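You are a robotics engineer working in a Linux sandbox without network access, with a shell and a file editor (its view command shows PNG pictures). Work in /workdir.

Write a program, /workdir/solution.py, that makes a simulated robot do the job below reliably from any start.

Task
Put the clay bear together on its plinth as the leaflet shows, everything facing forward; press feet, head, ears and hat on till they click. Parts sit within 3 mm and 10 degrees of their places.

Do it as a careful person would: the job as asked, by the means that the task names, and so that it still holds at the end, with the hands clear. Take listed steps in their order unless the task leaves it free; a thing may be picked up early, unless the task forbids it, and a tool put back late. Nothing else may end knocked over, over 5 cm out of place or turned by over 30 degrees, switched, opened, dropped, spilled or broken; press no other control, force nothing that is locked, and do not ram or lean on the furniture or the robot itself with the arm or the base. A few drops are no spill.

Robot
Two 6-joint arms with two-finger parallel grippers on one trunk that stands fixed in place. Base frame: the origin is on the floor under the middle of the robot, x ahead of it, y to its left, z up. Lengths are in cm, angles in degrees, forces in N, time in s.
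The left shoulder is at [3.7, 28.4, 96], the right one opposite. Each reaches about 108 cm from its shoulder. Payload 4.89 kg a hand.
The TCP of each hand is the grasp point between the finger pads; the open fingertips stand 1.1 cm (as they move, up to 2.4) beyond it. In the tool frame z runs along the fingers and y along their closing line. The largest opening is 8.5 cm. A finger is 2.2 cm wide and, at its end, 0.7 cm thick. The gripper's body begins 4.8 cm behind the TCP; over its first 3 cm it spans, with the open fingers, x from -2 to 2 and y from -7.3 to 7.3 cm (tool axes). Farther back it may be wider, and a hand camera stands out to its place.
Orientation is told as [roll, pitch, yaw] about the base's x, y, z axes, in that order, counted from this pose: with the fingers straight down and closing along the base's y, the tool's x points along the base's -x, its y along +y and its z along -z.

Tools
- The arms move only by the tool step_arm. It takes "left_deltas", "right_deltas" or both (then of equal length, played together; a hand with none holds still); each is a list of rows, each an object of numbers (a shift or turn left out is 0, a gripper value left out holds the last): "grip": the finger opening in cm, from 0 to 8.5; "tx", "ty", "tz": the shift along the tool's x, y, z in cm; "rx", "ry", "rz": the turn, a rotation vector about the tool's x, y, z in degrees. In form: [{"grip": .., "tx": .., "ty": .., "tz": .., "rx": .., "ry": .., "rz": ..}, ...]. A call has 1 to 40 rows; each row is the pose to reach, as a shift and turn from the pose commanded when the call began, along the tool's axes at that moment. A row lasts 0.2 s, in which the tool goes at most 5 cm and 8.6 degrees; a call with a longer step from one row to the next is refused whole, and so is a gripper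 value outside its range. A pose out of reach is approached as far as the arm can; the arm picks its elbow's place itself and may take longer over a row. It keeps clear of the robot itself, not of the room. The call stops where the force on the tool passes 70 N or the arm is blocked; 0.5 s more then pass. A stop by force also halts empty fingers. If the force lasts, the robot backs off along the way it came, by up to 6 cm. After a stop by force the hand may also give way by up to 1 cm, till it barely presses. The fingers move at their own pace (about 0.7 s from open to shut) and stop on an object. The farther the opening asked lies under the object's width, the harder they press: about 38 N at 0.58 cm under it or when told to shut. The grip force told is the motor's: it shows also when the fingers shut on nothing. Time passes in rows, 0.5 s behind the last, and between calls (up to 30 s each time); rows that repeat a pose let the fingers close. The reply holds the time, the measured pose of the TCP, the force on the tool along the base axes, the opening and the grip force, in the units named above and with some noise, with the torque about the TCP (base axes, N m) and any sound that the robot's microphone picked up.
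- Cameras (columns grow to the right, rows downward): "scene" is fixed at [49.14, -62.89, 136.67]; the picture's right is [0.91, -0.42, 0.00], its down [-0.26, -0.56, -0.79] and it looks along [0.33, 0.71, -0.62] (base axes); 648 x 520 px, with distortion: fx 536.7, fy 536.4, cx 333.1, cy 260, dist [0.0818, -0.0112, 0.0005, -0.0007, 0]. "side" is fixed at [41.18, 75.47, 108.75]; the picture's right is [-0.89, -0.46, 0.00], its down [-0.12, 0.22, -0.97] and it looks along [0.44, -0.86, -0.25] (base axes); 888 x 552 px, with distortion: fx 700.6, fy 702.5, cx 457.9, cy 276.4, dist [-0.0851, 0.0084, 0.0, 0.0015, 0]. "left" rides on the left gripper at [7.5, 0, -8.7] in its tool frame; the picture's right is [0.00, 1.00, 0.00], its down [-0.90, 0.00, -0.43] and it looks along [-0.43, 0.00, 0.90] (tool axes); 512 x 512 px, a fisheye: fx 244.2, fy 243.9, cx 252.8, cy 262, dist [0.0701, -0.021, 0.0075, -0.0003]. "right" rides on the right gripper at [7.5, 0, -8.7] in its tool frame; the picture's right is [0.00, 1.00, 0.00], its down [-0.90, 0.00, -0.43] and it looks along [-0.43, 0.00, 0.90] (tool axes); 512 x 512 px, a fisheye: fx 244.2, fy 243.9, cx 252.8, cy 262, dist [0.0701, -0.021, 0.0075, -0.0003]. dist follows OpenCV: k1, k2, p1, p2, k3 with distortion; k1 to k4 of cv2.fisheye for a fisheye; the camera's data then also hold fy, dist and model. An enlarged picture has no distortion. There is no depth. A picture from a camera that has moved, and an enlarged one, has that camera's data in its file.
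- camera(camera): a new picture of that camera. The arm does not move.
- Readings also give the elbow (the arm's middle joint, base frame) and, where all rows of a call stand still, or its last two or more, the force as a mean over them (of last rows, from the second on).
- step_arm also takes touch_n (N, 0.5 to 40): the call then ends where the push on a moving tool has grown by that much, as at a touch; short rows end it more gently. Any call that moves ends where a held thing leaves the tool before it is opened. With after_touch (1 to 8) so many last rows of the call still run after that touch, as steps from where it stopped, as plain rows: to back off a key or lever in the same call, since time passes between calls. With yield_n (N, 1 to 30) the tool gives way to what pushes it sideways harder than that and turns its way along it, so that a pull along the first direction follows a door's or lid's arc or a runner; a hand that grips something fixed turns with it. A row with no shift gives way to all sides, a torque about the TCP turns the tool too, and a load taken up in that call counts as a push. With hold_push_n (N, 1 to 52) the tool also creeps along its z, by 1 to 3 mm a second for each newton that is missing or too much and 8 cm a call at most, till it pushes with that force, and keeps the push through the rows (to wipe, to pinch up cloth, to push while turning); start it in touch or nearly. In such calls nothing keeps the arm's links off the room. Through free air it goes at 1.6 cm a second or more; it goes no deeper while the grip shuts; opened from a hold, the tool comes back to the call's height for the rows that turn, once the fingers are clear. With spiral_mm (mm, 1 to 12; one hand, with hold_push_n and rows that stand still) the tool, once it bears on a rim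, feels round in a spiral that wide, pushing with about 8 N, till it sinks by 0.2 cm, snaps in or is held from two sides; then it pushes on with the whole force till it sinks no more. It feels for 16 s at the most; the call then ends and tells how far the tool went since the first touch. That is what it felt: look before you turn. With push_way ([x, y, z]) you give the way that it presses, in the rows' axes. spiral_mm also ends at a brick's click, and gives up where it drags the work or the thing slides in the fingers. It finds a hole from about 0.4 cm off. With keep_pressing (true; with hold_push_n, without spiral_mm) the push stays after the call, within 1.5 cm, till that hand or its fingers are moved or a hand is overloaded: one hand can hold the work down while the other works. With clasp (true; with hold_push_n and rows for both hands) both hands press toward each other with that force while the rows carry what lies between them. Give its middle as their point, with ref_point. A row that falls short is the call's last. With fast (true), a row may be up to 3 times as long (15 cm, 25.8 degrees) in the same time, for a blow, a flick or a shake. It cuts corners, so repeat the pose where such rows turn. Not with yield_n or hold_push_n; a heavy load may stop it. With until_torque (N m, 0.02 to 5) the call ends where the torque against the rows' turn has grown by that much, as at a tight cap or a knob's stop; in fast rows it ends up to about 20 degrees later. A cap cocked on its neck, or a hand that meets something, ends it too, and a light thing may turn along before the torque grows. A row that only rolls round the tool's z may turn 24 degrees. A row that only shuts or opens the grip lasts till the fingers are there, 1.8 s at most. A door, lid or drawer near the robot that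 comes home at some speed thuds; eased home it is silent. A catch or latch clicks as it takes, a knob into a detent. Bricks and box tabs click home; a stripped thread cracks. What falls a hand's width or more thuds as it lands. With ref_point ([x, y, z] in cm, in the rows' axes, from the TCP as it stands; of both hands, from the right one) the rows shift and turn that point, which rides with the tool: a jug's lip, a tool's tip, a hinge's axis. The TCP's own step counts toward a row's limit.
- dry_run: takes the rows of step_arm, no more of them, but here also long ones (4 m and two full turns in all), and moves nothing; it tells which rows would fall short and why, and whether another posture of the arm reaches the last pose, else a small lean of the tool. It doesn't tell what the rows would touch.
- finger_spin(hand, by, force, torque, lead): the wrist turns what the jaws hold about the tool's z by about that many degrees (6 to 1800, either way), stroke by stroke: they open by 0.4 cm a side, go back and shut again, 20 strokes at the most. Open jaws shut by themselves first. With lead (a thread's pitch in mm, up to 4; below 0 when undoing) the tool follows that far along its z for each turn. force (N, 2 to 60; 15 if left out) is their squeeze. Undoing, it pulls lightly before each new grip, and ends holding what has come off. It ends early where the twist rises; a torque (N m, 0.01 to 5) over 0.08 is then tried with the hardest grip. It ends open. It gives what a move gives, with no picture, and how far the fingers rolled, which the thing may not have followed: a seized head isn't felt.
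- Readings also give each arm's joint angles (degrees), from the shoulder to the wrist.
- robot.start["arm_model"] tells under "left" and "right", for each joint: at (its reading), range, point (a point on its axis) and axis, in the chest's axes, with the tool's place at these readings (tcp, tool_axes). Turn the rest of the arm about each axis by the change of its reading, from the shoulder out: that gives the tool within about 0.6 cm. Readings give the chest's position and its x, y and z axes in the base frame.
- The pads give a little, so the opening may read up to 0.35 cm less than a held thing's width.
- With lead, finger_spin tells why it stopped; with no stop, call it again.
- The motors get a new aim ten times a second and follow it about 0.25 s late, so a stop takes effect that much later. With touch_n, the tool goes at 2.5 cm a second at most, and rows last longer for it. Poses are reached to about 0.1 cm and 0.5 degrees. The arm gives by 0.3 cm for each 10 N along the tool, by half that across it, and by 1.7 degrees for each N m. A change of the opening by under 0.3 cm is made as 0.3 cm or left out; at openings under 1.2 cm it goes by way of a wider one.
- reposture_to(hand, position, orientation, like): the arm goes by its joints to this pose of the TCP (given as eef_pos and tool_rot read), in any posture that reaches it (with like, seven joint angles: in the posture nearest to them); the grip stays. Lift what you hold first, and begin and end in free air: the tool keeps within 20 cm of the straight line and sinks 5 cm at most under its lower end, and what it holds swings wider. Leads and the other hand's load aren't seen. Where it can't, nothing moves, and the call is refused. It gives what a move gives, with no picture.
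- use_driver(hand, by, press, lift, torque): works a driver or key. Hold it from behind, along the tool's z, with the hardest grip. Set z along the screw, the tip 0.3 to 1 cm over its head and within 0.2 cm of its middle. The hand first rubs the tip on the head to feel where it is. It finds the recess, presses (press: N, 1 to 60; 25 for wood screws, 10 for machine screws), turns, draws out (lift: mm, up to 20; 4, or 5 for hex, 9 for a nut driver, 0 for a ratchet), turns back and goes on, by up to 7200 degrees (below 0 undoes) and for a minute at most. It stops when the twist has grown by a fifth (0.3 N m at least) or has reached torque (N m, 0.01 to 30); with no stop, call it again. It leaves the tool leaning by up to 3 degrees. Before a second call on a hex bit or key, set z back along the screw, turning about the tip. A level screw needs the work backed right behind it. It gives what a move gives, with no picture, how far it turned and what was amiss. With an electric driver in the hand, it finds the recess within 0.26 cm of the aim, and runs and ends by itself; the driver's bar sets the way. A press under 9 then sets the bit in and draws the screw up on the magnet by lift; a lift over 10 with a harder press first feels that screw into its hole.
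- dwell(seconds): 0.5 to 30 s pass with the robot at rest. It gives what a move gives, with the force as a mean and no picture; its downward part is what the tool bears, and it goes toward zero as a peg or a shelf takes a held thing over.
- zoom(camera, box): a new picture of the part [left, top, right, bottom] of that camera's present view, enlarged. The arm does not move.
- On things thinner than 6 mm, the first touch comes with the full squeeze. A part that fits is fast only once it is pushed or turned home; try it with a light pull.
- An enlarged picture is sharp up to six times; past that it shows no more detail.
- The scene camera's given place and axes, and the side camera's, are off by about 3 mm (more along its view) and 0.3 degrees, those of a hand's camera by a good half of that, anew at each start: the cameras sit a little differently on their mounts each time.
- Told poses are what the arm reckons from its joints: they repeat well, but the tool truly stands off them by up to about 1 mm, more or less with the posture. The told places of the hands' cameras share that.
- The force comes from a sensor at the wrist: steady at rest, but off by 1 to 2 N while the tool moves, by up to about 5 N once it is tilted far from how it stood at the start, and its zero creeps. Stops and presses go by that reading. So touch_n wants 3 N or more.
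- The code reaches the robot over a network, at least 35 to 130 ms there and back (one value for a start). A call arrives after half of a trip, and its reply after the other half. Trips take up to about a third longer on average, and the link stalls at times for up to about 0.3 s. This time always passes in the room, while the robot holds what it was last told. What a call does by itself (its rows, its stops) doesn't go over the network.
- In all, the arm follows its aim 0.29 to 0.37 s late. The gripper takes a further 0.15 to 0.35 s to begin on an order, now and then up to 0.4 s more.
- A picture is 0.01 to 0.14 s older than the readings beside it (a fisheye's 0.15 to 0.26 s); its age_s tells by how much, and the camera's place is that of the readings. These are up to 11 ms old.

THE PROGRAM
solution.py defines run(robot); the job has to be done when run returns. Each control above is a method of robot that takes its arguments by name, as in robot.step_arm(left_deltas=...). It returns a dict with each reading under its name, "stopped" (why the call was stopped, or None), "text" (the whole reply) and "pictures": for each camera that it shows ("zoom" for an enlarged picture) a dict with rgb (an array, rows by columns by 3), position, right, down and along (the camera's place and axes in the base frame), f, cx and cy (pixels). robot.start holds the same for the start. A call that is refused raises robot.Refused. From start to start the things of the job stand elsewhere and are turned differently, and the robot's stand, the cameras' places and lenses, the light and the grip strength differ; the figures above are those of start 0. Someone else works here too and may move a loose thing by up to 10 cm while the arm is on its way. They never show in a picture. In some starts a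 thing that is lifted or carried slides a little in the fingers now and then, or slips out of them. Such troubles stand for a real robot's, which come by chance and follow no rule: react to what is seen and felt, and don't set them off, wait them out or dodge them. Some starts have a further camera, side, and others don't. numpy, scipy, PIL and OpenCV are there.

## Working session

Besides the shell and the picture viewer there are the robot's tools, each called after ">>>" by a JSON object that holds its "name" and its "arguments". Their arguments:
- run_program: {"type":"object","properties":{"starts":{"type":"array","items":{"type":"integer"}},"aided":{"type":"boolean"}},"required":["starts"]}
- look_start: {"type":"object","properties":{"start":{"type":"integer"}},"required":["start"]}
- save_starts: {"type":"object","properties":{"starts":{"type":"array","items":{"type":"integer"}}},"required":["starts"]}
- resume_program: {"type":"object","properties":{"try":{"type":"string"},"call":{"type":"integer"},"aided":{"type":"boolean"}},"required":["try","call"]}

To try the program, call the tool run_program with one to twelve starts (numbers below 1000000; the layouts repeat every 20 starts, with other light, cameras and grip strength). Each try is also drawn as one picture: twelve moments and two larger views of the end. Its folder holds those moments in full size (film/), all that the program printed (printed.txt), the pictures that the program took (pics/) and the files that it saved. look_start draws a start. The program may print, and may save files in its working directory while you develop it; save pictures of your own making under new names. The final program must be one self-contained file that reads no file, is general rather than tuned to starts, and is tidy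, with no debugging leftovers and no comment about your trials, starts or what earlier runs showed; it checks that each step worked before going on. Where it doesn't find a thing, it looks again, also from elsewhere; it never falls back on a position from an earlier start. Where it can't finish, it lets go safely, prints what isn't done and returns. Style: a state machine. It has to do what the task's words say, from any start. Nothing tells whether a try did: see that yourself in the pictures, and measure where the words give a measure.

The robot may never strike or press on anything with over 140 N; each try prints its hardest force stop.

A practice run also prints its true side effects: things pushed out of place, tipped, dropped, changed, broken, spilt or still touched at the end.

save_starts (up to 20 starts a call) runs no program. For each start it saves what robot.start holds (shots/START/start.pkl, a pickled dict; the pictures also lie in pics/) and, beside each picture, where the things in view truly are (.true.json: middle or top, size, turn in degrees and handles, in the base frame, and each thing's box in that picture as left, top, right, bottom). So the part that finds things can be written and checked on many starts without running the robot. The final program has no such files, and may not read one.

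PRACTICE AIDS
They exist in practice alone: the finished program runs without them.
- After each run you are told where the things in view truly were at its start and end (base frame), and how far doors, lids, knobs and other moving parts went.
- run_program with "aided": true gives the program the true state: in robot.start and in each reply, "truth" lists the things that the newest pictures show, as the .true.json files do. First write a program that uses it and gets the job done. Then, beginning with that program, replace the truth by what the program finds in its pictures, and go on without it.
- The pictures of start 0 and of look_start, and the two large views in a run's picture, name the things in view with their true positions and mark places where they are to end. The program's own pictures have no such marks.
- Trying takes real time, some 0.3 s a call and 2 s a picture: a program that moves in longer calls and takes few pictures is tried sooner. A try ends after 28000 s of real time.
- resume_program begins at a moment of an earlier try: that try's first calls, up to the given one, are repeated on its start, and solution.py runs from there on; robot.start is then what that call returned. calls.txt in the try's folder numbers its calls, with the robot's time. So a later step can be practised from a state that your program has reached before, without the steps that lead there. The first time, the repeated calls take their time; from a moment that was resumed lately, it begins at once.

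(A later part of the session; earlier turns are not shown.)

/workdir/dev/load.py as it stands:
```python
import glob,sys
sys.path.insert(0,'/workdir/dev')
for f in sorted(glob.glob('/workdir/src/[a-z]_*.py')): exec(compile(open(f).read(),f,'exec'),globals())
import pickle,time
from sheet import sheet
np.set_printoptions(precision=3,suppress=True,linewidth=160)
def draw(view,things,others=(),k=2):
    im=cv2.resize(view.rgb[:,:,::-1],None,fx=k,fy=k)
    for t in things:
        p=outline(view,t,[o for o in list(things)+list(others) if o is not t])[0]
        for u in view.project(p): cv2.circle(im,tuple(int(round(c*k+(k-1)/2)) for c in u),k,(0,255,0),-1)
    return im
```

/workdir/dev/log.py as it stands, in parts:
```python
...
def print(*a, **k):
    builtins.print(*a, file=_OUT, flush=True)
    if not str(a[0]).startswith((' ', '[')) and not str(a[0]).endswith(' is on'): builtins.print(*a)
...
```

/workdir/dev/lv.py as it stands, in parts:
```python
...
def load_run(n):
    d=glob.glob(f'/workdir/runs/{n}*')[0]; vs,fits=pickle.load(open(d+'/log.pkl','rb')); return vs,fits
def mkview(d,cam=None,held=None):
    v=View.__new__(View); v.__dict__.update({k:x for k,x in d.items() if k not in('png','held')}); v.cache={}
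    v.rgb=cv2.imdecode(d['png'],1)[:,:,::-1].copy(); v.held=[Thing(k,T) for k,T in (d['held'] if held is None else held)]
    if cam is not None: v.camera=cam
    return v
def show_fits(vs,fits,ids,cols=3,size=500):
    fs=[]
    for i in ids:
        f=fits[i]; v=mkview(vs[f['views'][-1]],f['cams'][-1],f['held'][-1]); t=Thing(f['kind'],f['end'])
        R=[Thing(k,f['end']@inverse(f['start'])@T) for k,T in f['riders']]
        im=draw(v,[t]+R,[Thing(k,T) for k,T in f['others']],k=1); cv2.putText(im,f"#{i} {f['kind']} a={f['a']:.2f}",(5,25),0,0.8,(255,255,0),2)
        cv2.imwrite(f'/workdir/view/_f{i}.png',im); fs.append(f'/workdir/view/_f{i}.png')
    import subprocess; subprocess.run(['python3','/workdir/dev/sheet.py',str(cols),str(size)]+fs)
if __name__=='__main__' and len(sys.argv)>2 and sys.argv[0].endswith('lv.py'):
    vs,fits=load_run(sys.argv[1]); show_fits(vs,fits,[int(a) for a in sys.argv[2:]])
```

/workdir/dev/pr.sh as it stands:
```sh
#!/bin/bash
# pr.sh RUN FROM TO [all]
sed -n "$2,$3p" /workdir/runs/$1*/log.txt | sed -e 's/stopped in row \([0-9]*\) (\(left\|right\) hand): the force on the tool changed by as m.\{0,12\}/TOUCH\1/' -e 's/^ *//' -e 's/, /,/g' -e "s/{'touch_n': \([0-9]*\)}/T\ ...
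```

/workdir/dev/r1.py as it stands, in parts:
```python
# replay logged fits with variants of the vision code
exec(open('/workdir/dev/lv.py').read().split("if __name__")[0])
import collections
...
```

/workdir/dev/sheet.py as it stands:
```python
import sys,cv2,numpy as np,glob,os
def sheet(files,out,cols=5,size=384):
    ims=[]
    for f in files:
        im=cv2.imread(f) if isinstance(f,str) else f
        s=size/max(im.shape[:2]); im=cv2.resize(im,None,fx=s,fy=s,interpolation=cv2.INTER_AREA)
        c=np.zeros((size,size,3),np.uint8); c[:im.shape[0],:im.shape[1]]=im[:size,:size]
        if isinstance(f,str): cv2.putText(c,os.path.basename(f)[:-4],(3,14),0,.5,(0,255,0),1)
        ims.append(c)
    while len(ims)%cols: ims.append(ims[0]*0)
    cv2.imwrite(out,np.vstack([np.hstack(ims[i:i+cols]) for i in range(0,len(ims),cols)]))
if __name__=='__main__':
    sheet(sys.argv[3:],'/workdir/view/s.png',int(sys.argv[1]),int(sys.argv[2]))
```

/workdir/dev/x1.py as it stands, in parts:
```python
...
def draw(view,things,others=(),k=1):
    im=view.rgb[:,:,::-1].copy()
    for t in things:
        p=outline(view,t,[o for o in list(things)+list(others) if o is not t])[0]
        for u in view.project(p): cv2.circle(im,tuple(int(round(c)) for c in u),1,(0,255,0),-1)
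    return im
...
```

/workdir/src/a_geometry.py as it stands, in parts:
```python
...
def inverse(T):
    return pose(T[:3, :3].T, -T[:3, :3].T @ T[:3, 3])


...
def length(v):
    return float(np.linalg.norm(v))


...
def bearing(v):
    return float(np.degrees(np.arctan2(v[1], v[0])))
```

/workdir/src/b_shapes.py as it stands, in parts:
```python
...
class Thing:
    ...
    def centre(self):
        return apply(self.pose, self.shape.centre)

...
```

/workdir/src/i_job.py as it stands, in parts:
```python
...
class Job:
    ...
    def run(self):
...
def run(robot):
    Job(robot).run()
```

>>> {"name": "run_program", "arguments": {"starts": [10,11,12,13,14,15,16,17,18,19], "aided": true}}

```text
start 10: the program ran to its end; ended at 708 s after 307 calls; force stops 0; side effects: none; picture: runs/011_start10/film.png
truly, at the start (base frame, cm): bear body middle [63.6, 10.3, 76.3], turned -19.0 degrees; bear arm middle [90.1, 18.6, 75.5], turned 40.0 degrees; bear arm middle [74.4, 19.3, 75.5], turned 6.0 degrees; bow collar middle [69.0, -29.1, 74.0], turned 144.0 degrees; bear foot middle [54.7, 11.1, 74.5], turned -49.0 degrees; bear foot middle [72.3, 8.2, 74.5], turned 17.0 degrees; bear head middle [65.6, -16.5, 76.1], turned -111.0 degrees; bear ear middle [61.7, -24.9, 74.2], turned 145.0 degrees; bear ear middle [58.6, 0.6, 74.2], turned 157.0 degrees; party hat middle [78.8, -43.9, 74.2], turned 134.0 degrees; round plinth middle [71.8, -4.0, 78.7], turned -90.0 degrees; leaflet middle [91.7, -12.2, 86.8], turned -84.0 degrees; heart blank middle [59.7, -47.0, 73.9], turned -90.0 degrees; anvil pad middle [71.3, -51.0, 74.1], turned -90.0 degrees
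truly, at the end (base frame, cm): bear body middle [72.4, -4.0, 78.1], turned -90.0 degrees; bear arm middle [72.4, -7.4, 78.5], turned -91.0 degrees; bear arm middle [72.3, -0.5, 78.5], turned -90.0 degrees; bow collar middle [71.9, -4.0, 81.3], turned -90.0 degrees; bear foot middle [68.1, -6.2, 76.3], turned -90.0 degrees; bear foot middle [68.1, -1.8, 76.3], turned -89.0 degrees; bear head middle [72.4, -4.0, 84.4], turned -90.0 degrees; bear ear middle [72.3, -6.0, 87.4], turned -91.0 degrees; bear ear middle [72.4, -1.8, 87.4], turned -93.0 degrees; party hat middle [72.3, -3.9, 88.2], turned -82.0 degrees; heart blank middle [59.7, -47.0, 73.9], turned -90.0 degrees; bear blank middle [59.9, -55.0, 73.9], turned -90.0 degrees; star blank middle [60.0, -63.0, 73.9], turned -90.0 degrees; anvil pad middle [71.3, -51.0, 74.1], turned -90.0 degrees
the foot is not to be made out in the fingers
the foot is not to be made out in the fingers
The bear is put together.
END troubles 0 mounted 10 real 774

start 11: the program ran to its end; ended at 628 s after 270 calls; force stops 0; side effects: none; picture: runs/011_start11/film.png
truly, at the start (base frame, cm): bear body middle [72.5, 24.7, 76.3], turned 111.0 degrees; bear arm middle [55.9, 16.2, 75.5], turned 98.0 degrees; bear arm middle [71.8, 33.7, 75.5], turned -90.0 degrees; bow collar middle [69.3, -11.9, 74.0], turned -105.0 degrees; bear foot middle [76.7, -5.5, 74.5], turned 0.0 degrees; bear foot middle [83.4, 36.0, 74.5], turned -149.0 degrees; bear head middle [60.6, -16.8, 76.1], turned -178.0 degrees; bear ear middle [63.0, 19.1, 74.2], turned -174.0 degrees; bear ear middle [80.9, -5.7, 74.2], turned 174.0 degrees; party hat middle [57.0, 9.0, 74.2], turned -124.0 degrees; heart blank middle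 [59.7, -32.0, 73.9], turned -90.0 degrees; anvil pad middle [71.3, -36.0, 74.1], turned -90.0 degrees; bear blank middle [59.9, -40.0, 73.9], turned -90.0 degrees; round plinth middle [71.8, 11.0, 78.7], turned -90.0 degrees; star blank middle [60.0, -48.0, 73.9], turned -90.0 degrees; die plate middle [82.8, -47.5, 74.2], turned -90.0 degrees
truly, at the end (base frame, cm): bear body middle [72.3, 10.9, 78.1], turned -89.0 degrees; bear arm middle [72.3, 14.4, 78.5], turned -90.0 degrees; bear arm middle [72.4, 7.5, 78.5], turned 91.0 degrees; bow collar middle [71.9, 11.0, 81.3], turned -91.0 degrees; bear foot middle [68.0, 13.2, 76.3], turned -90.0 degrees; bear foot middle [68.0, 8.8, 76.3], turned -90.0 degrees; bear head middle [72.4, 11.0, 84.4], turned -91.0 degrees; bear ear middle [72.3, 8.9, 87.4], turned -93.0 degrees; bear ear middle [72.4, 13.1, 87.4], turned -90.0 degrees; party hat middle [72.4, 11.0, 88.2], turned -78.0 degrees; bear blank middle [59.9, -40.0, 73.9], turned -90.0 degrees; star blank middle [60.0, -48.0, 73.9], turned -90.0 degrees; heart blank middle [59.7, -32.0, 73.9], turned -90.0 degrees; anvil pad middle [71.3, -36.0, 74.1], turned -90.0 degrees
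The bear is put together.
END troubles 0 mounted 10 real 726

start 12: the program ran to its end; ended at 535 s after 256 calls; force stops 0; side effects: none; picture: runs/011_start12/film.png
truly, at the start (base frame, cm): bear body middle [74.0, 13.4, 76.3], turned -46.0 degrees; bear arm middle [56.4, 0.6, 75.5], turned 128.0 degrees; bear arm middle [72.1, 4.0, 75.5], turned -160.0 degrees; bow collar middle [72.6, -26.0, 74.0], turned -136.0 degrees; bear foot middle [61.2, 1.6, 74.5], turned -93.0 degrees; bear foot middle [59.5, -10.4, 74.5], turned -19.0 degrees; bear head middle [55.2, -26.0, 76.1], turned -160.0 degrees; bear ear middle [66.6, -43.5, 74.2], turned -117.0 degrees; bear ear middle [54.3, -13.7, 74.2], turned -143.0 degrees; party hat middle [63.8, -19.4, 74.2], turned 148.0 degrees; heart blank middle [59.7, -52.0, 73.9], turned -90.0 degrees; anvil pad middle [71.3, -56.0, 74.1], turned -90.0 degrees; bear blank middle [59.9, -60.0, 73.9], turned -90.0 degrees; round plinth middle [71.8, -9.0, 78.7], turned -90.0 degrees; star blank middle [60.0, -68.0, 73.9], turned -90.0 degrees; leaflet middle [93.8, -19.3, 86.8], turned -85.0 degrees
truly, at the end (base frame, cm): bear body middle [72.2, -9.0, 78.1], turned -90.0 degrees; bear arm middle [72.2, -5.5, 78.5], turned 89.0 degrees; bear arm middle [72.2, -12.5, 78.5], turned -90.0 degrees; bow collar middle [71.8, -9.0, 81.3], turned -90.0 degrees; bear foot middle [67.9, -6.9, 76.3], turned -90.0 degrees; bear foot middle [67.9, -11.2, 76.3], turned -90.0 degrees; bear head middle [72.2, -9.0, 84.4], turned -90.0 degrees; bear ear middle [72.2, -11.1, 87.4], turned -91.0 degrees; bear ear middle [72.2, -6.9, 87.4], turned -89.0 degrees; party hat middle [72.2, -9.0, 88.2],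 turned -73.0 degrees; heart blank middle [59.7, -52.0, 73.9], turned -90.0 degrees; bear blank middle [59.9, -60.0, 73.9], turned -90.0 degrees
The bear is put together.
END troubles 0 mounted 10 real 645

start 13: the program ran to its end; ended at 626 s after 273 calls; force stops 0; side effects: none; picture: runs/011_start13/film.png
truly, at the start (base frame, cm): bear body middle [78.1, 22.0, 76.3], turned 58.0 degrees; bear arm middle [64.8, 31.7, 75.5], turned 29.0 degrees; bear arm middle [89.7, 29.4, 75.5], turned 23.0 degrees; bow collar middle [61.1, -24.2, 74.0], turned 154.0 degrees; bear foot middle [56.8, 10.8, 74.5], turned 94.0 degrees; bear foot middle [75.0, 38.2, 74.5], turned 146.0 degrees; bear head middle [59.9, -0.6, 76.1], turned 179.0 degrees; bear ear middle [83.3, 3.5, 74.2], turned 155.0 degrees; bear ear middle [66.8, -16.5, 74.2], turned -22.0 degrees; party hat middle [80.4, -6.6, 74.2], turned 101.0 degrees; heart blank middle [59.7, -37.0, 73.9], turned -90.0 degrees; round plinth middle [71.8, 6.0, 78.7], turned -90.0 degrees; anvil pad middle [71.3, -41.0, 74.1], turned -90.0 degrees; bear blank middle [59.9, -45.0, 73.9], turned -90.0 degrees
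truly, at the end (base frame, cm): bear body middle [72.3, 5.8, 78.1], turned -90.0 degrees; bear arm middle [72.3, 2.3, 78.5], turned -91.0 degrees; bear arm middle [72.3, 9.3, 78.5], turned -90.0 degrees; bow collar middle [71.8, 5.8, 81.3], turned -90.0 degrees; bear foot middle [68.0, 8.0, 76.3], turned -89.0 degrees; bear foot middle [67.9, 3.6, 76.3], turned -91.0 degrees; bear head middle [72.3, 5.9, 84.4], turned -90.0 degrees; bear ear middle [72.3, 8.0, 87.4], turned -89.0 degrees; bear ear middle [72.2, 3.8, 87.4], turned -92.0 degrees; party hat middle [72.3, 5.9, 88.2], turned -90.0 degrees; bear blank middle [59.9, -45.0, 73.9], turned -90.0 degrees; heart blank middle [59.7, -37.0, 73.9], turned -90.0 degrees; star blank middle [60.0, -53.0, 73.9], turned -90.0 degrees; anvil pad middle [71.3, -41.0, 74.1], turned -90.0 degrees
The bear is put together.
END troubles 0 mounted 10 real 737

start 14: the program ran to its end; ended at 756 s after 320 calls; force stops 0; side effects: none; picture: runs/011_start14/film.png
truly, at the start (base frame, cm): bear body middle [80.7, 14.8, 76.3], turned 101.0 degrees; bear arm middle [70.2, 6.2, 75.5], turned -8.0 degrees; bear arm middle [77.9, 23.8, 75.5], turned -57.0 degrees; bow collar middle [70.4, -7.8, 74.0], turned 59.0 degrees; bear foot middle [65.8, 27.9, 74.5], turned 82.0 degrees; bear foot middle [84.8, 23.1, 74.5], turned 102.0 degrees; bear head middle [67.2, -31.8, 76.1], turned 36.0 degrees; bear ear middle [74.3, 6.2, 74.2], turned -4.0 degrees; bear ear middle [93.7, -26.4, 74.2], turned 14.0 degrees; party hat middle [68.0, -17.7, 74.2], turned 143.0 degrees; heart blank middle [69.7, -47.0, 73.9], turned -90.0 degrees; round plinth middle [81.8, -4.0, 78.7], turned -90.0 degrees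; bear blank middle [69.9, -55.0, 73.9], turned -90.0 degrees
truly, at the end (base frame, cm): bear body middle [82.2, -4.0, 78.1], turned -91.0 degrees; bear arm middle [82.3, -0.5, 78.5], turned 90.0 degrees; bear arm middle [82.2, -7.5, 78.5], turned -90.0 degrees; bow collar middle [81.8, -4.1, 81.3], turned -90.0 degrees; bear foot middle [77.9, -1.8, 76.3], turned -92.0 degrees; bear foot middle [77.9, -6.2, 76.3], turned -94.0 degrees; bear head middle [82.2, -4.0, 84.4], turned -90.0 degrees; bear ear middle [82.2, -6.1, 87.4], turned -91.0 degrees; bear ear middle [82.3, -1.9, 87.4], turned -88.0 degrees; party hat middle [82.2, -4.0, 88.2], turned -98.0 degrees; heart blank middle [69.7, -47.0, 73.9], turned -90.0 degrees; bear blank middle [69.9, -55.0, 73.9], turned -90.0 degrees
the collar is not to be made out in the fingers
The bear is put together.
END troubles 0 mounted 10 real 824

start 15: the program ran to its end; ended at 611 s after 259 calls; force stops 0; side effects: none; picture: runs/011_start15/film.png
truly, at the start (base frame, cm): bear body middle [84.9, 28.1, 76.3], turned 67.0 degrees; bear arm middle [85.7, -4.3, 75.5], turned -136.0 degrees; bear arm middle [65.7, 8.8, 75.5], turned -131.0 degrees; bow collar middle [77.9, -19.0, 74.0], turned 48.0 degrees; bear foot middle [60.2, 7.9, 74.5], turned 56.0 degrees; bear foot middle [72.0, 19.5, 74.5], turned 109.0 degrees; bear head middle [57.7, -7.5, 76.1], turned 132.0 degrees; bear ear middle [60.2, -16.9, 74.2], turned -75.0 degrees; bear ear middle [69.8, -30.4, 74.2], turned 142.0 degrees; party hat middle [66.2, -21.4, 74.2], turned 104.0 degrees; round plinth middle [71.8, -4.0, 78.7], turned -90.0 degrees; heart blank middle [59.7, -47.0, 73.9], turned -90.0 degrees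; anvil pad middle [71.3, -51.0, 74.1], turned -90.0 degrees
truly, at the end (base frame, cm): bear body middle [72.4, -4.0, 78.1], turned -91.0 degrees; bear arm middle [72.3, -7.5, 78.5], turned 89.0 degrees; bear arm middle [72.4, -0.6, 78.5], turned -90.0 degrees; bow collar middle [71.9, -4.1, 81.3], turned -90.0 degrees; bear foot middle [68.0, -6.3, 76.3], turned -91.0 degrees; bear foot middle [68.0, -1.9, 76.3], turned -90.0 degrees; bear head middle [72.3, -4.1, 84.4], turned -90.0 degrees; bear ear middle [72.3, -1.9, 87.4], turned -89.0 degrees; bear ear middle [72.3, -6.1, 87.4], turned -90.0 degrees; party hat middle [72.3, -4.0, 88.2], turned -103.0 degrees; heart blank middle [59.7, -47.0, 73.9], turned -90.0 degrees; bear blank middle [59.9, -55.0, 73.9], turned -90.0 degrees; star blank middle [60.0, -63.0, 73.9], turned -90.0 degrees; anvil pad middle [71.3, -51.0, 74.1], turned -90.0 degrees
The bear is put together.
END troubles 0 mounted 10 real 684

start 16: the program ran to its end; ended at 721 s after 340 calls; force stops 0; side effects: none; picture: runs/011_start16/film.png
truly, at the start (base frame, cm): bear body middle [63.7, 17.7, 76.3], turned -174.0 degrees; bear arm middle [70.4, 40.0, 75.5], turned -73.0 degrees; bear arm middle [56.3, 5.0, 75.5], turned 0.0 degrees; bow collar middle [50.1, 4.8, 74.0], turned 174.0 degrees; bear foot middle [66.3, -8.4, 74.5], turned -48.0 degrees; bear foot middle [62.6, 25.5, 74.5], turned -61.0 degrees; bear head middle [67.7, -18.7, 76.1], turned 46.0 degrees; bear ear middle [60.6, -18.6, 74.2], turned 69.0 degrees; bear ear middle [80.1, -3.0, 74.2], turned 110.0 degrees; party hat middle [75.1, -6.3, 74.2], turned 18.0 degrees; anvil pad middle [66.3, -41.0, 74.1], turned -90.0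 degrees; heart blank middle [54.7, -37.0, 73.9], turned -90.0 degrees; round plinth middle [66.8, 6.0, 78.7], turned -90.0 degrees; bear blank middle [54.9, -45.0, 73.9], turned -90.0 degrees; die plate middle [77.8, -52.5, 74.2], turned -90.0 degrees; star blank middle [55.0, -53.0, 73.9], turned -90.0 degrees
truly, at the end (base frame, cm): bear body middle [67.3, 6.0, 78.1], turned -89.0 degrees; bear arm middle [67.3, 2.5, 78.5], turned 91.0 degrees; bear arm middle [67.2, 9.5, 78.5], turned -90.0 degrees; bow collar middle [66.8, 6.0, 81.3], turned -89.0 degrees; bear foot middle [63.0, 3.8, 76.3], turned -89.0 degrees; bear foot middle [62.9, 8.2, 76.3], turned -86.0 degrees; bear head middle [67.3, 6.0, 84.4], turned -90.0 degrees; bear ear middle [67.3, 3.9, 87.4], turned -86.0 degrees; bear ear middle [67.3, 8.1, 87.4], turned -89.0 degrees; party hat middle [67.3, 6.0, 88.2], turned -92.0 degrees; bear blank middle [54.9, -45.0, 73.9], turned -90.0 degrees; heart blank middle [54.7, -37.0, 73.9], turned -90.0 degrees; star blank middle [55.0, -53.0, 73.9], turned -90.0 degrees; anvil pad middle [66.3, -41.0, 74.1], turned -90.0 degrees
the body is not to be made out in the fingers
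The bear is put together.
END troubles 0 mounted 10 real 824

start 17: the program ran to its end; ended at 665 s after 280 calls; force stops 0; side effects: none; picture: runs/011_start17/film.png
truly, at the start (base frame, cm): bear body middle [84.9, 30.9, 76.3], turned 77.0 degrees; bear arm middle [75.6, 19.3, 75.5], turned -113.0 degrees; bear arm middle [81.8, 10.8, 75.5], turned -137.0 degrees; bow collar middle [88.8, -19.1, 74.0], turned -53.0 degrees; bear foot middle [87.4, 0.9, 74.5], turned -145.0 degrees; bear foot middle [63.7, 16.4, 74.5], turned -62.0 degrees; bear head middle [83.1, 19.1, 76.1], turned 155.0 degrees; bear ear middle [76.0, 13.8, 74.2], turned -39.0 degrees; bear ear middle [60.5, -4.2, 74.2], turned 76.0 degrees; party hat middle [80.2, -11.6, 74.2], turned -148.0 degrees; round plinth middle [76.8, 1.0, 78.7], turned -90.0 degrees; heart blank middle [64.7, -42.0, 73.9], turned -90.0 degrees
truly, at the end (base frame, cm): bear body middle [77.2, 1.0, 78.1], turned -89.0 degrees; bear arm middle [77.3, -2.5, 78.5], turned -89.0 degrees; bear arm middle [77.2, 4.5, 78.5], turned 90.0 degrees; bow collar middle [76.7, 1.0, 81.3], turned -89.0 degrees; bear foot middle [72.9, -1.2, 76.3], turned -85.0 degrees; bear foot middle [72.9, 3.2, 76.3], turned -97.0 degrees; bear head middle [77.2, 1.0, 84.4], turned -89.0 degrees; bear ear middle [77.2, 3.1, 87.4], turned -90.0 degrees; bear ear middle [77.2, -1.1, 87.4], turned -88.0 degrees; party hat middle [77.2, 1.0, 88.2], turned -71.0 degrees; heart blank middle [64.7, -42.0, 73.9], turned -90.0 degrees; bear blank middle [64.9, -50.0, 73.9], turned -90.0 degrees; star blank middle [65.0, -58.0, 73.9], turned -90.0 degrees
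The bear is put together.
END troubles 0 mounted 10 real 766

start 18: the program ran to its end; ended at 663 s after 283 calls; force stops 0; side effects: none; picture: runs/011_start18/film.png
truly, at the start (base frame, cm): bear body middle [66.8, 2.7, 76.3], turned -23.0 degrees; bear arm middle [92.7, 3.7, 75.5], turned -112.0 degrees; bear arm middle [83.4, 5.3, 75.5], turned -134.0 degrees; bow collar middle [82.8, -24.0, 74.0], turned 125.0 degrees; bear foot middle [74.3, 15.5, 74.5], turned -142.0 degrees; bear foot middle [71.7, 22.7, 74.5], turned 157.0 degrees; bear head middle [87.7, 13.1, 76.1], turned 145.0 degrees; bear ear middle [81.6, -30.5, 74.2], turned -69.0 degrees; bear ear middle [84.0, -36.3, 74.2], turned -126.0 degrees; party hat middle [74.6, -19.2, 74.2], turned 110.0 degrees; heart blank middle [69.7, -47.0, 73.9], turned -90.0 degrees
truly, at the end (base frame, cm): bear body middle [82.3, -4.0, 78.1], turned -89.0 degrees; bear arm middle [82.3, -7.5, 78.5], turned -89.0 degrees; bear arm middle [82.2, -0.5, 78.5], turned 91.0 degrees; bow collar middle [81.8, -4.0, 81.3], turned -90.0 degrees; bear foot middle [78.0, -1.8, 76.3], turned -90.0 degrees; bear foot middle [78.0, -6.2, 76.3], turned -90.0 degrees; bear head middle [82.3, -4.0, 84.4], turned -90.0 degrees; bear ear middle [82.3, -6.1, 87.4], turned -95.0 degrees; bear ear middle [82.3, -1.9, 87.4], turned -92.0 degrees; party hat middle [82.3, -4.0, 88.2], turned -76.0 degrees; heart blank middle [69.7, -47.0, 73.9], turned -90.0 degrees; bear blank middle [69.9, -55.0, 73.9], turned -90.0 degrees
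The bear is put together.
END troubles 0 mounted 10 real 738

start 19: the program ran to its end; ended at 583 s after 260 calls; force stops 0; side effects: none; picture: runs/011_start19/film.png
truly, at the start (base frame, cm): bear body middle [82.2, 10.1, 76.3], turned 95.0 degrees; bear arm middle [59.8, -3.9, 75.5], turned 129.0 degrees; bear arm middle [69.0, 15.3, 75.5], turned 6.0 degrees; bow collar middle [65.0, -15.8, 74.0], turned 23.0 degrees; bear foot middle [75.9, -15.1, 74.5], turned -59.0 degrees; bear foot middle [77.6, 21.7, 74.5], turned -51.0 degrees; bear head middle [60.8, -33.8, 76.1], turned 97.0 degrees; bear ear middle [58.1, 3.7, 74.2], turned -25.0 degrees; bear ear middle [85.4, -36.1, 74.2], turned 98.0 degrees; party hat middle [80.4, -30.9, 74.2], turned 90.0 degrees; heart blank middle [64.7, -47.0, 73.9], turned -90.0 degrees; bear blank middle [64.9, -55.0, 73.9], turned -90.0 degrees; anvil pad middle [76.3, -51.0, 74.1], turned -90.0 degrees; round plinth middle [76.8, -4.0, 78.7], turned -90.0 degrees; star blank middle [65.0, -63.0, 73.9], turned -90.0 degrees; die plate middle [87.8, -62.5, 74.2], turned -90.0 degrees
truly, at the end (base frame, cm): bear body middle [77.3, -3.9, 78.1], turned -90.0 degrees; bear arm middle [77.3, -7.4, 78.5], turned 90.0 degrees; bear arm middle [77.3, -0.4, 78.5], turned -90.0 degrees; bow collar middle [76.8, -4.0, 81.3], turned -89.0 degrees; bear foot middle [73.0, -6.2, 76.3], turned -90.0 degrees; bear foot middle [72.9, -1.8, 76.3], turned -90.0 degrees; bear head middle [77.3, -3.9, 84.4], turned -89.0 degrees; bear ear middle [77.2, -1.8, 87.4], turned -96.0 degrees; bear ear middle [77.3, -6.0, 87.4], turned -88.0 degrees; party hat middle [77.3, -3.9, 88.2], turned -86.0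 degrees; heart blank middle [64.7, -47.0, 73.9], turned -90.0 degrees; bear blank middle [64.9, -55.0, 73.9], turned -90.0 degrees
The bear is put together.
END troubles 0 mounted 10 real 695
```

```bash
cd /workdir; for s in 10 14 16; do echo == $s; grep -n -B3 "not to be made" runs/011_start$s/log.txt | grep -v "rows\|^--" | cut -c1-200; done; echo; for s in 10 11 12 13 14 15 16 17 18 19; do echo -n "$s: "; grep -c searched runs/011_start$s/log.txt | tr '\n' ' '; grep "PLAN\|depth" runs/011_start$s/log.txt | awk '/PLAN/{printf " %s%s:", substr($2,1,1), substr($3,1,4)} /depth/{printf "."}'; echo; done
```

```text
== 10
67-    #18 feel_hold foot v[36] a=0.00 d=[0.0, 0.0, 0.0] r=[0.0, 0.0, 0.0] yaw -89.7 ERR [0.02, 0.05, -0.09] y-92t0 rough 0.00
68-      searched: best #33 feel_hold foot v[36] a=0.00 d=[0.0, 0.0, 0.0] r=[0.0, 0.0, 0.0] yaw -90.0 ERR [0.42, 0.03, -0.79] y-92t0 net [0.0, 0.0, 0.0]
69:the foot is not to be made out in the fingers
140-    #91 feel_hold foot v[47] a=0.00 d=[0.0, 0.0, 0.0] r=[0.0, 0.0, 0.0] yaw -90.1 ERR [-0.07, 0.01, -0.16] y-94t1 rough 0.00
141-      searched: best #98 feel_hold foot v[47] a=0.68 d=[0.03, -0.02, -0.04] r=[0.0, 1.2, -0.0] yaw -90.1 ERR [-0.15, 0.04, -0.5] y-94t1 net [0.0, 0.0, 0.0]
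142:the foot is not to be made out in the fingers
== 14
340-    #286 feel_hold collar v[63] a=0.23 d=[0.01, 0.02, 0.0] r=[0.1, 0.2, -0.0] yaw -90.0 ERR [0.07, -0.1, -0.19] y-101t1 rough 0.35
341-      searched: best #287 feel_hold collar v[63] a=0.19 d=[0.03, 0.02, -0.02] r=[0.1, 0.3, 0.0] yaw -90.0 ERR [0.05, -0.1, -0.17] y-101t1 net [0.0, 0.0, 0.0]
342:the collar is not to be made out in the fingers
== 16
139-    #88 feel_hold body v[40] a=0.12 d=[0.0, 0.0, -0.0] r=[-0.1, 0.0, -0.4] yaw -89.5 ERR [0.07, 0.07, 2.1] y-90t0 rough 0.18
140-      searched: best #97 feel_hold body v[40] a=0.18 d=[-0.0, -0.01, -0.01] r=[-0.0, 2.6, -0.1] yaw -89.8 ERR [0.09, 0.27, 1.76] y-90t0 net [0.0, 0.0, 0.0]
141:the body is not to be made out in the fingers

10: 14  rfoot: lfoot:.. rfoot: rfoot:.. bleft:. rarm:. larm:. crigh:. hrigh:.... rear: lear:.. rear: rear:.. rhat: rhat: hrigh:..
11: 5  lfoot:.. rfoot:.. bleft:... larm:. rarm:. cleft:. hleft:.. rear: lear:.. rear: rear: rear:...... rhat: hleft:..
12: 8  lfoot:.. rfoot:.. bleft:. rarm:. larm:. crigh:. hrigh:.. rear: lear:.. rear: rear:.. rhat: hrigh:..
13: 7  lfoot:.. rfoot:.. bleft:. larm:. rarm:... crigh:. hrigh:.. rear: lear:.... rear: rear:.. rhat: hrigh: hrigh:..
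14: 16  lfoot:.... rfoot:.... bleft:. rarm:. larm:. crigh:....... crigh: crigh:. hrigh:.. rear: lear:.. rear: rear:.. rhat: hrigh:..
15: 5  rfoot:.. lfoot:.. bleft:. rarm:. larm:. crigh:. hrigh:.. rear: lear:.. rear: rear:.. rhat: hrigh:..
16: 17  lfoot:.. rfoot:.... bleft: bleft:...... larm:. rarm:. cleft:. hrigh:..................... rear: lear:... rear: rear: rear: rear:.. rhat: hrigh:..
17: 15  rfoot:..... lfoot:.. bleft:. rarm:. larm:. crigh:. hleft:.. rear: rear:.. rear: lear:.. rhat: hleft:..
18: 14  rfoot:.. lfoot:.. brigh:. rarm: rarm:. larm:. crigh:. hleft:.. rear: lear:.. rear: rear:.. rhat: hrigh:..
19: 7  lfoot:.. rfoot:.. bleft:. rarm:. larm:.. crigh:. hrigh:.. rear: rear:.. rear: lear:.. rhat: hrigh:..
```

```bash
cd /workdir; cat > dev/mv.py <<'E'
# mv.py RUN:FIT ...  draws fits of several runs
exec(open('/workdir/dev/lv.py').read().split("if __name__")[0])
import subprocess
fs=[]; L={}
for a in sys.argv[1:]:
    r,i=a.split(':'); i=int(i); vs,fits=L.setdefault(r,None) or load_run(r); L[r]=(vs,fits)
    f=fits[i]; v=mkview(vs[f['views'][-1]],f['cams'][-1],f['held'][-1]); t=Thing(f['kind'],f['end'])
    R=[Thing(k,f['end']@inverse(f['start'])@T) for k,T in f['riders']]
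    im=draw(v,[t]+R,[Thing(k,T) for k,T in f['others']],k=1); cv2.putText(im,f"{r[-2:]}#{i} {f['who']} {f['kind']} {f['a']:.2f}",(5,50),0,0.8,(255,255,0),2)
    fs.append(f'/workdir/view/_g{len(fs)}.png'); cv2.imwrite(fs[-1],im)
subprocess.run(['python3','/workdir/dev/sheet.py',str(min(4,len(fs)) if len(fs)!=6 else 3),'400']+fs)
E
dev/pr.sh 011_start14 300 342; echo; dev/pr.sh 011_start16 128 141;  echo; grep -n "PLAN" runs/011_start17/log.txt | head -3
```

```text
r 15 T4 p=[70.07,-7.62,75.58] F=[-.3,0,-.1] w=5.21 sq=.0  
#247 grasp collar v[60] a=.38 d=[0,.06,0] r=[0,0,-.5] yaw 58.7 ERR [-.01,.03,-.29] y59t0
#248 feel_hold collar v[61] a=.19 d=[.01,-.01,0] r=[.2,.2,0] yaw -90.0 ERR [.03,-.18,-.21] y-100t0 rough 0.39
searched: best #249 feel_hold collar v[61] a=.21 d=[.02,-.01,-.03] r=[.2,.6,0] yaw -90.0 ERR [.01,-.18,-.18] y-100t0 net [.01,-.01,0]
#265 fit_figure plinth v[61] a=.63 d=[-.09,.06,.04] r=[0,0,.2] yaw -89.9 ERR [-.09,-.09,-.25] y-90t0
#266 fit_figure plinth v[61] a=.47 d=[0,0,.05] r=[0,0,0] yaw -89.9 ERR [-.09,-.09,-.24] y-90t0
#267 feel_hold collar v[62] a=.21 d=[0,-.02,-.01] r=[.1,-.1,0] yaw -90.0 ERR [.02,-.17,-.25] y-100t1 rough 0.41
searched: best #268 feel_hold collar v[62] a=.27 d=[.03,-.02,-.02] r=[0,-1.1,.1] yaw -90.0 ERR [-.02,-.17,-.24] y-100t1 net [0,-.02,-.01]
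#284 fit_figure plinth v[61,62] a=.68 d=[.03,.03,.04] r=[-.1,0,0] yaw -89.9 ERR [-.06,-.07,-.24] y-90t0
#285 fit_figure plinth v[61,62] a=.44 d=[0,0,.03] r=[0,0,0] yaw -89.9 ERR [-.07,-.07,-.26] y-90t0
r 12 T7 p=[82.16,-4.06,85.86] F=[.5,-.3,.6] w=4.12 sq=31.0 TOUCH9
depth 0.16 to_go 2.74 beside 0.12 turned 0.6
r 12 T7 p=[81.9,-4.02,86.0] F=[-.1,.3,.6] w=4.12 sq=30.2 TOUCH7
depth 0.02 to_go 2.88 beside 0.16 turned 0.4
r 12 T7 p=[82.26,-4.02,85.95] F=[-1.1,-.1,.6] w=4.12 sq=30.5 TOUCH8
depth 0.07 to_go 2.83 beside 0.19 turned 0.3
r 12 T7 p=[82.09,-4.23,86.02] F=[-.8,-.5,1.0] w=4.12 sq=30.9 TOUCH7
depth 0.00 to_go 2.90 beside 0.19 turned 0.3
r 12 T7 p=[82.02,-3.87,86.02] F=[.1,.4,.5] w=4.12 sq=30.3 TOUCH8
depth 0.00 to_go 2.90 beside 0.16 turned 0.2
r 12 T7 p=[82.22,-4.09,85.87] F=[-.5,.8,1.2] w=4.12 sq=31.3 TOUCH8
depth 0.15 to_go 2.75 beside 0.16 turned 0.4
r 12 T7 p=[82.16,-3.82,86.02] F=[-.1,.1,.5] w=4.12 sq=30.5 TOUCH7
depth 0.00 to_go 2.90 beside 0.22 turned 0.4
#286 feel_hold collar v[63] a=.23 d=[.01,.02,0] r=[.1,.2,0] yaw -90.0 ERR [.07,-.1,-.19] y-101t1 rough 0.35
searched: best #287 feel_hold collar v[63] a=.19 d=[.03,.02,-.02] r=[.1,.3,0] yaw -90.0 ERR [.05,-.1,-.17] y-101t1 net [0,0,0]
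the collar is not to be made out in the fingers

PLAN body left from [63.8,17.8,76.2] cost 0.0 w 4.8 lean 0/0 tip [0,0,2.3]
#86 approach body v[38] a=.62 d=[.06,-.06,0] r=[0,0,.2] yaw -174.2 ERR [.15,-.01,-.13] y-174t0
l 15 T4 p=[63.88,17.64,77.79] F=[-.4,.9,.4] w=5.76 sq=.2  
#87 grasp body v[39] a=.48 d=[0,-.08,0] r=[0,0,0] yaw -174.3 ERR [.15,.01,-.12] y-174t0
#88 feel_hold body v[40] a=.12 d=[0,0,0] r=[-.1,0,-.4] yaw -89.5 ERR [.07,.07,2.1] y-90t0 rough 0.18
searched: best #97 feel_hold body v[40] a=.18 d=[0,-.01,-.01] r=[0,2.6,-.1] yaw -89.8 ERR [.09,.27,1.76] y-90t0 net [0,0,0]
the body is not to be made out in the fingers

51:  PLAN right foot left from [63.7, 16.4, 74.5] cost 0.4 w 2.6 lean 0/0 tip [0.0, 0.0, 0.15]
101:  PLAN left foot left from [87.4, 0.8, 74.5] cost 0.9 w 2.6 lean 15/15 tip [0.0, 0.7, 0.43]
139:  PLAN body left from [85.0, 30.9, 76.3] cost 0.0 w 4.8 lean 0/0 tip [0.0, 0.0, 2.3]
```

```bash
cd /workdir; dev/pr.sh 011_start17 51 66 | cut -c1-150; grep -n "measure foot\|judge.*foot" runs/011_start17/log.txt | head -6 | cut -c1-160; echo; a=$(grep -n "PLAN head" runs/011_start16/log.txt | cut -d: -f1); dev/pr.sh 011_start16 $a $((a+22)) | grep -v "^r 1"; grep -A95 "PLAN head" runs/011_start16/log.txt | grep "feel_hold\|searched\|depth" | cut -c1-150 | awk '/depth/{printf "%s ",$2; next}{print}' | tail -9
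```

```text
PLAN right foot left from [63.7,16.4,74.5] cost 0.4 w 2.6 lean 0/0 tip [0,0,.15]
#15 approach foot v[38] a=.62 d=[.05,.06,0] r=[0,0,-.3] yaw -61.8 ERR [.03,.03,-.05] y-62t0
l 15 T4 p=[63.76,16.46,76.01] F=[.4,-.1,.1] w=3.65 sq=.0  
#16 grasp foot v[39] a=.64 d=[.02,.02,0] r=[0,0,0] yaw -61.7 ERR [.05,.05,-.05] y-62t0
#17 feel_hold foot v[40] a=.19 d=[.02,.04,.01] r=[-.1,-.1,0] yaw -90.4 ERR [.06,-.06,-.06] y-99t1 rough 0.45
searched: best #24 feel_hold foot v[40] a=.32 d=[.01,-.03,0] r=[0,-4.9,.1] yaw -90.5 ERR [.18,-.13,-.44] y-99t1 net [.02,.04,.01]
#34 fit_figure plinth v[40] a=.87 d=[-.01,.01,-.01] r=[0,0,-.3] yaw -90.4 ERR [.01,-.07,-.1] y-90t0
#35 fit_figure plinth v[40] a=.69 d=[0,0,-.01] r=[0,0,0] yaw -90.3 ERR [.01,-.07,-.11] y-90t0
96:    #57 measure foot v[42] a=0.52 d=[0.01, -0.01, 0.0] r=[0.4, 0.3, -6.8] yaw -96.8 ERR [0.02, -0.05, -0.04] y-97t0
97:    #58 measure foot v[42] a=0.53 d=[0.01, -0.01, 0.0] r=[0.3, 0.1, -6.8] yaw -96.9 ERR [0.02, -0.05, -0.04] y-97t0
98:      judge right foot [0.0, 0.01, 6.78]
134:    #86 measure foot v[47] a=0.62 d=[0.03, -0.02, 0.01] r=[0.0, 0.4, 5.0] yaw -84.9 ERR [-0.01, -0.06, -0.03] y-85t0
135:    #87 measure foot v[47] a=0.60 d=[0.03, -0.02, 0.01] r=[0.1, 0.5, 5.3] yaw -84.9 ERR [-0.01, -0.06, -0.03] y-85t0
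136:      judge left foot [0.01, 0.03, 5.26]

PLAN head right from [67.7,-18.7,76.0] cost 0.2 w 4.6 lean 0/0 tip [0,0,1.4]
#250 approach head v[64] a=.66 d=[.06,.06,0] r=[0,0,.1] yaw 46.2 ERR [.03,.01,-.08] y46t0
#251 grasp head v[65] a=.38 d=[.04,-.01,0] r=[0,0,-.2] yaw 45.9 ERR [.07,.01,-.08] y46t0
#252 feel_hold head v[66] a=.00 d=[0,0,0] r=[0,0,0] yaw -90.2 ERR [-.09,.05,.36] y-91t1 rough 0.65
searched: best #253 feel_hold head v[66] a=.53 d=[.01,-.04,.41] r=[.1,1.9,.6] yaw -90.8 ERR [-.13,.06,-.05] y-91t1 net [.01,-.04,.41]
#269 fit_figure plinth v[66] a=.48 d=[-.14,.1,.01] r=[0,0,-.3] yaw -90.5 ERR [-.13,.03,-.16] y-90t0
#270 fit_figure plinth v[66] a=.42 d=[.01,.01,.02] r=[0,0,.1] yaw -90.5 ERR [-.11,.04,-.16] y-90t0
#271 feel_hold head v[67] a=.43 d=[-.01,0,0] r=[0,-.2,.2] yaw -91.0 ERR [-.06,.04,-.05] y-91t1 rough 0.73
searched: best #277 feel_hold head v[67] a=.59 d=[-.02,.01,-.29] r=[.1,-4.0,.2] yaw -90.9 ERR [-.06,.04,-.17] y-91t1 net [-.01,.01,.11]
#288 fit_figure plinth v[67] a=.47 d=[-.02,-.03,.01] r=[0,0,-.2] yaw -90.7 ERR [-.13,.01,-.16] y-90t0
#289 fit_figure plinth v[67] a=.42 d=[-.01,0,.01] r=[0,0,-.1] yaw -90.8 ERR [-.14,.01,-.17] y-90t0
    #252 feel_hold head v[66] a=0.00 d=[0.0, 0.0, 0.0] r=[0.0, 0.0, 0.0] yaw -90.2 ERR [-0.09, 0.05, 0.36] y-91t1 rough 0.65
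      searched: best #253 feel_hold head v[66] a=0.53 d=[0.01, -0.04, 0.41] r=[0.1, 1.9, 0.6] yaw -90.8 ERR [-0.13, 0.06, -0.05] y-91t1 net [0.01, -0.
    #271 feel_hold head v[67] a=0.43 d=[-0.01, 0.0, -0.0] r=[0.0, -0.2, 0.2] yaw -91.0 ERR [-0.06, 0.04, -0.05] y-91t1 rough 0.73
      searched: best #277 feel_hold head v[67] a=0.59 d=[-0.02, 0.01, -0.29] r=[0.1, -4.0, 0.2] yaw -90.9 ERR [-0.06, 0.04, -0.17] y-91t1 net [-0.01, 
    #290 feel_hold head v[68] a=0.52 d=[0.02, 0.0, -0.02] r=[0.2, -0.1, -0.4] yaw -90.7 ERR [-0.07, 0.01, -0.14] y-91t3 rough 0.74
0.27 0.02 0.22 0.01 -0.00 0.09 0.03 -0.00 -0.02 0.14 0.02 0.02 0.01 -0.01 0.08 0.01 -0.01 0.04 0.03     #294 feel_hold head v[69] a=0.56 d=[-0.0, -0.0, -0.0] r=[-0.3, 0.1, 0.2] yaw -90.8 ERR [-0.09, -0.01, -0.15] y-91t3 rough 0.72
    #298 feel_hold head v[70] a=0.52 d=[0.01, -0.01, -0.02] r=[0.1, -0.1, -0.1] yaw -90.3 ERR [-0.03, 0.03, -0.19] y-91t3 rough 0.69
```

```bash
cd /workdir; python3 dev/mv.py 011_start10:18 011_start10:91 011_start14:247 011_start14:248 011_start16:88 011_start17:17 011_start17:18
```

```text
(no output)
```

View /workdir/view/s.png

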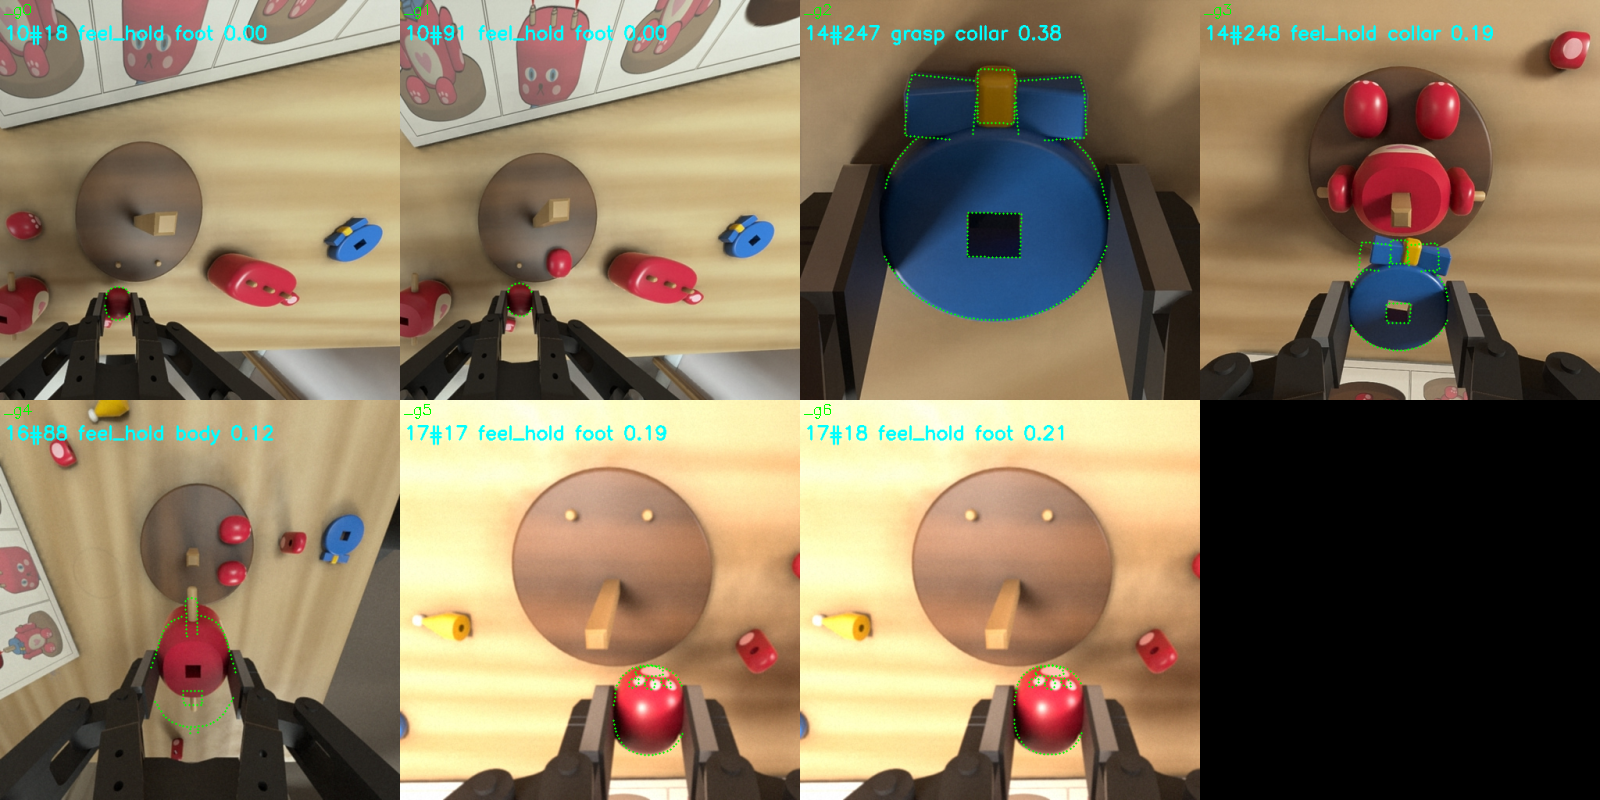

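```bash
cd /workdir; cat > dev/x3.py <<'E'
exec(open('/workdir/dev/lv.py').read().split("if __name__")[0])
def tr(f,truth):
    t=Thing(f['kind'],f['end']); T=[x for x in truth or [] if x['name'].split()[-1]==f['kind']]
    return min(T,key=lambda x:length(t.centre-x['centre'])) if T else None
w=lambda a,m=360:(a+m/2)%m-m/2
for s in range(10,20):
    vs,fits=load_run(f'011_start{s}'); g=None; out=[]
    for f in fits:
        d=vs[f['views'][-1]]
        if f['who']=='grasp': g=f; gd=d
        elif f['who']=='feel_hold' and g is not None:
            if d['state']=='align' and f['kind']!='hat':
                a,b=tr(g,gd['truth']),tr(f,d['truth'])
                if a and b:
                    e0=w(a['yaw']-bearing(g['end'][:3,0]),180); e1=w(b['yaw']-bearing(f['start'][:3,0]),180); turnby=w(bearing(d['tool'][:3,1])-bearing(gd['tool'][:3,1]))
                    dz=Thing(f['kind'],f['start']).centre[2]-b['centre'][2]-(Thing(g['kind'],g['end']).centre[2]-a['centre'][2])
                    out.append(f"{f['kind'][:2]} {e0:.0f}>{e1:.0f}({turnby:.0f})"+(f" DZ{dz:.1f}" if abs(dz)>.2 else ''))
            g=None
    print(s,' | '.join(out))
E
python3 dev/x3.py
```

```text
10 fo -3>-2(-44) | fo 0>-0(3) | fo -4>-4(-111) | fo 0>0(3) | bo 0>-0(-70) | ar -0>0(-95) | ar -1>-1(-132) | co -0>-0(126) | he -0>-0(21) | ea -0>-0(-149) | ea -4>-4(-33)
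11 fo 0>0(59) | fo 0>-0(-90) | bo -0>0(159) | ar 0>-0(-179) DZ0.4 | ar -0>-0(172) | co 0>-0(15) | he 0>-0(88) | ea -2>-2(-151) | ea -1>-1(44)
12 fo -0>-0(-72) | fo 0>0(3) | bo -0>-0(-44) | ar -1>-0(-38) | ar -1>-2(70) | co -0>0(46) | he -0>-0(70) | ea -2>-1(-62) | ea 0>-0(151)
13 fo -1>0(123) | fo -0>0(176) | bo 0>-0(-148) | ar -0>-0(-118) | ar -1>-0(-113) | co -1>-0(115) | he 0>-0(91) | ea -1>-1(28) | ea 2>2(-178)
14 fo -3>-3(165) | fo -1>-2(-174) | bo 0>-1(169) | ar 0>1(97) | ar -0>-0(-32) | co 0>-10(-149) | co 0>-0(11) | he -0>-0(-126) | ea -0>-1(79) | ea 3>3(153)
15 fo -0>0(160) | fo 1>1(-145) | bo 0>0(-157) | ar 0>0(40) | ar 0>-0(-134) | co -0>-0(-138) | he -0>-0(138) | ea 0>-0(151) | ea -0>0(-178)
16 fo -0>0(-43) | fo 1>4(-29) DZ0.4 | bo 0>-0(84) DZ2.2 | bo -0>-0(0) | ar 0>0(164) | ar 0>0(-90) | co 0>0(96) | he 0>-1(-136) DZ0.4 | ea 4>4(-146) | ea 0>1(-164)
17 fo -0>-9(-29) | fo 0>0(55) | bo -0>-0(-167) | ar -0>-1(-133) | ar 1>1(24) | co 0>-0(-37) | he 0>0(116) | ea -4>-4(146) | ea 2>2(-178)
18 fo -0>0(51) | fo -1>-1(112) | bo 0>0(-67) | ar 0>0(-121) | ar 1>1(23) | co -0>0(146) | he 0>-0(126) | ea -6>-5(115) | ea -2>-1(150)
19 fo -0>0(-31) | fo 0>-0(-38) | bo -0>-0(175) | ar -0>-1(-97) | ar -1>-1(-40) DZ0.4 | co -0>-0(-113) | he 0>-1(174) DZ1.1 | ea -8>-8(-98) | ea 1>1(-157)
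```

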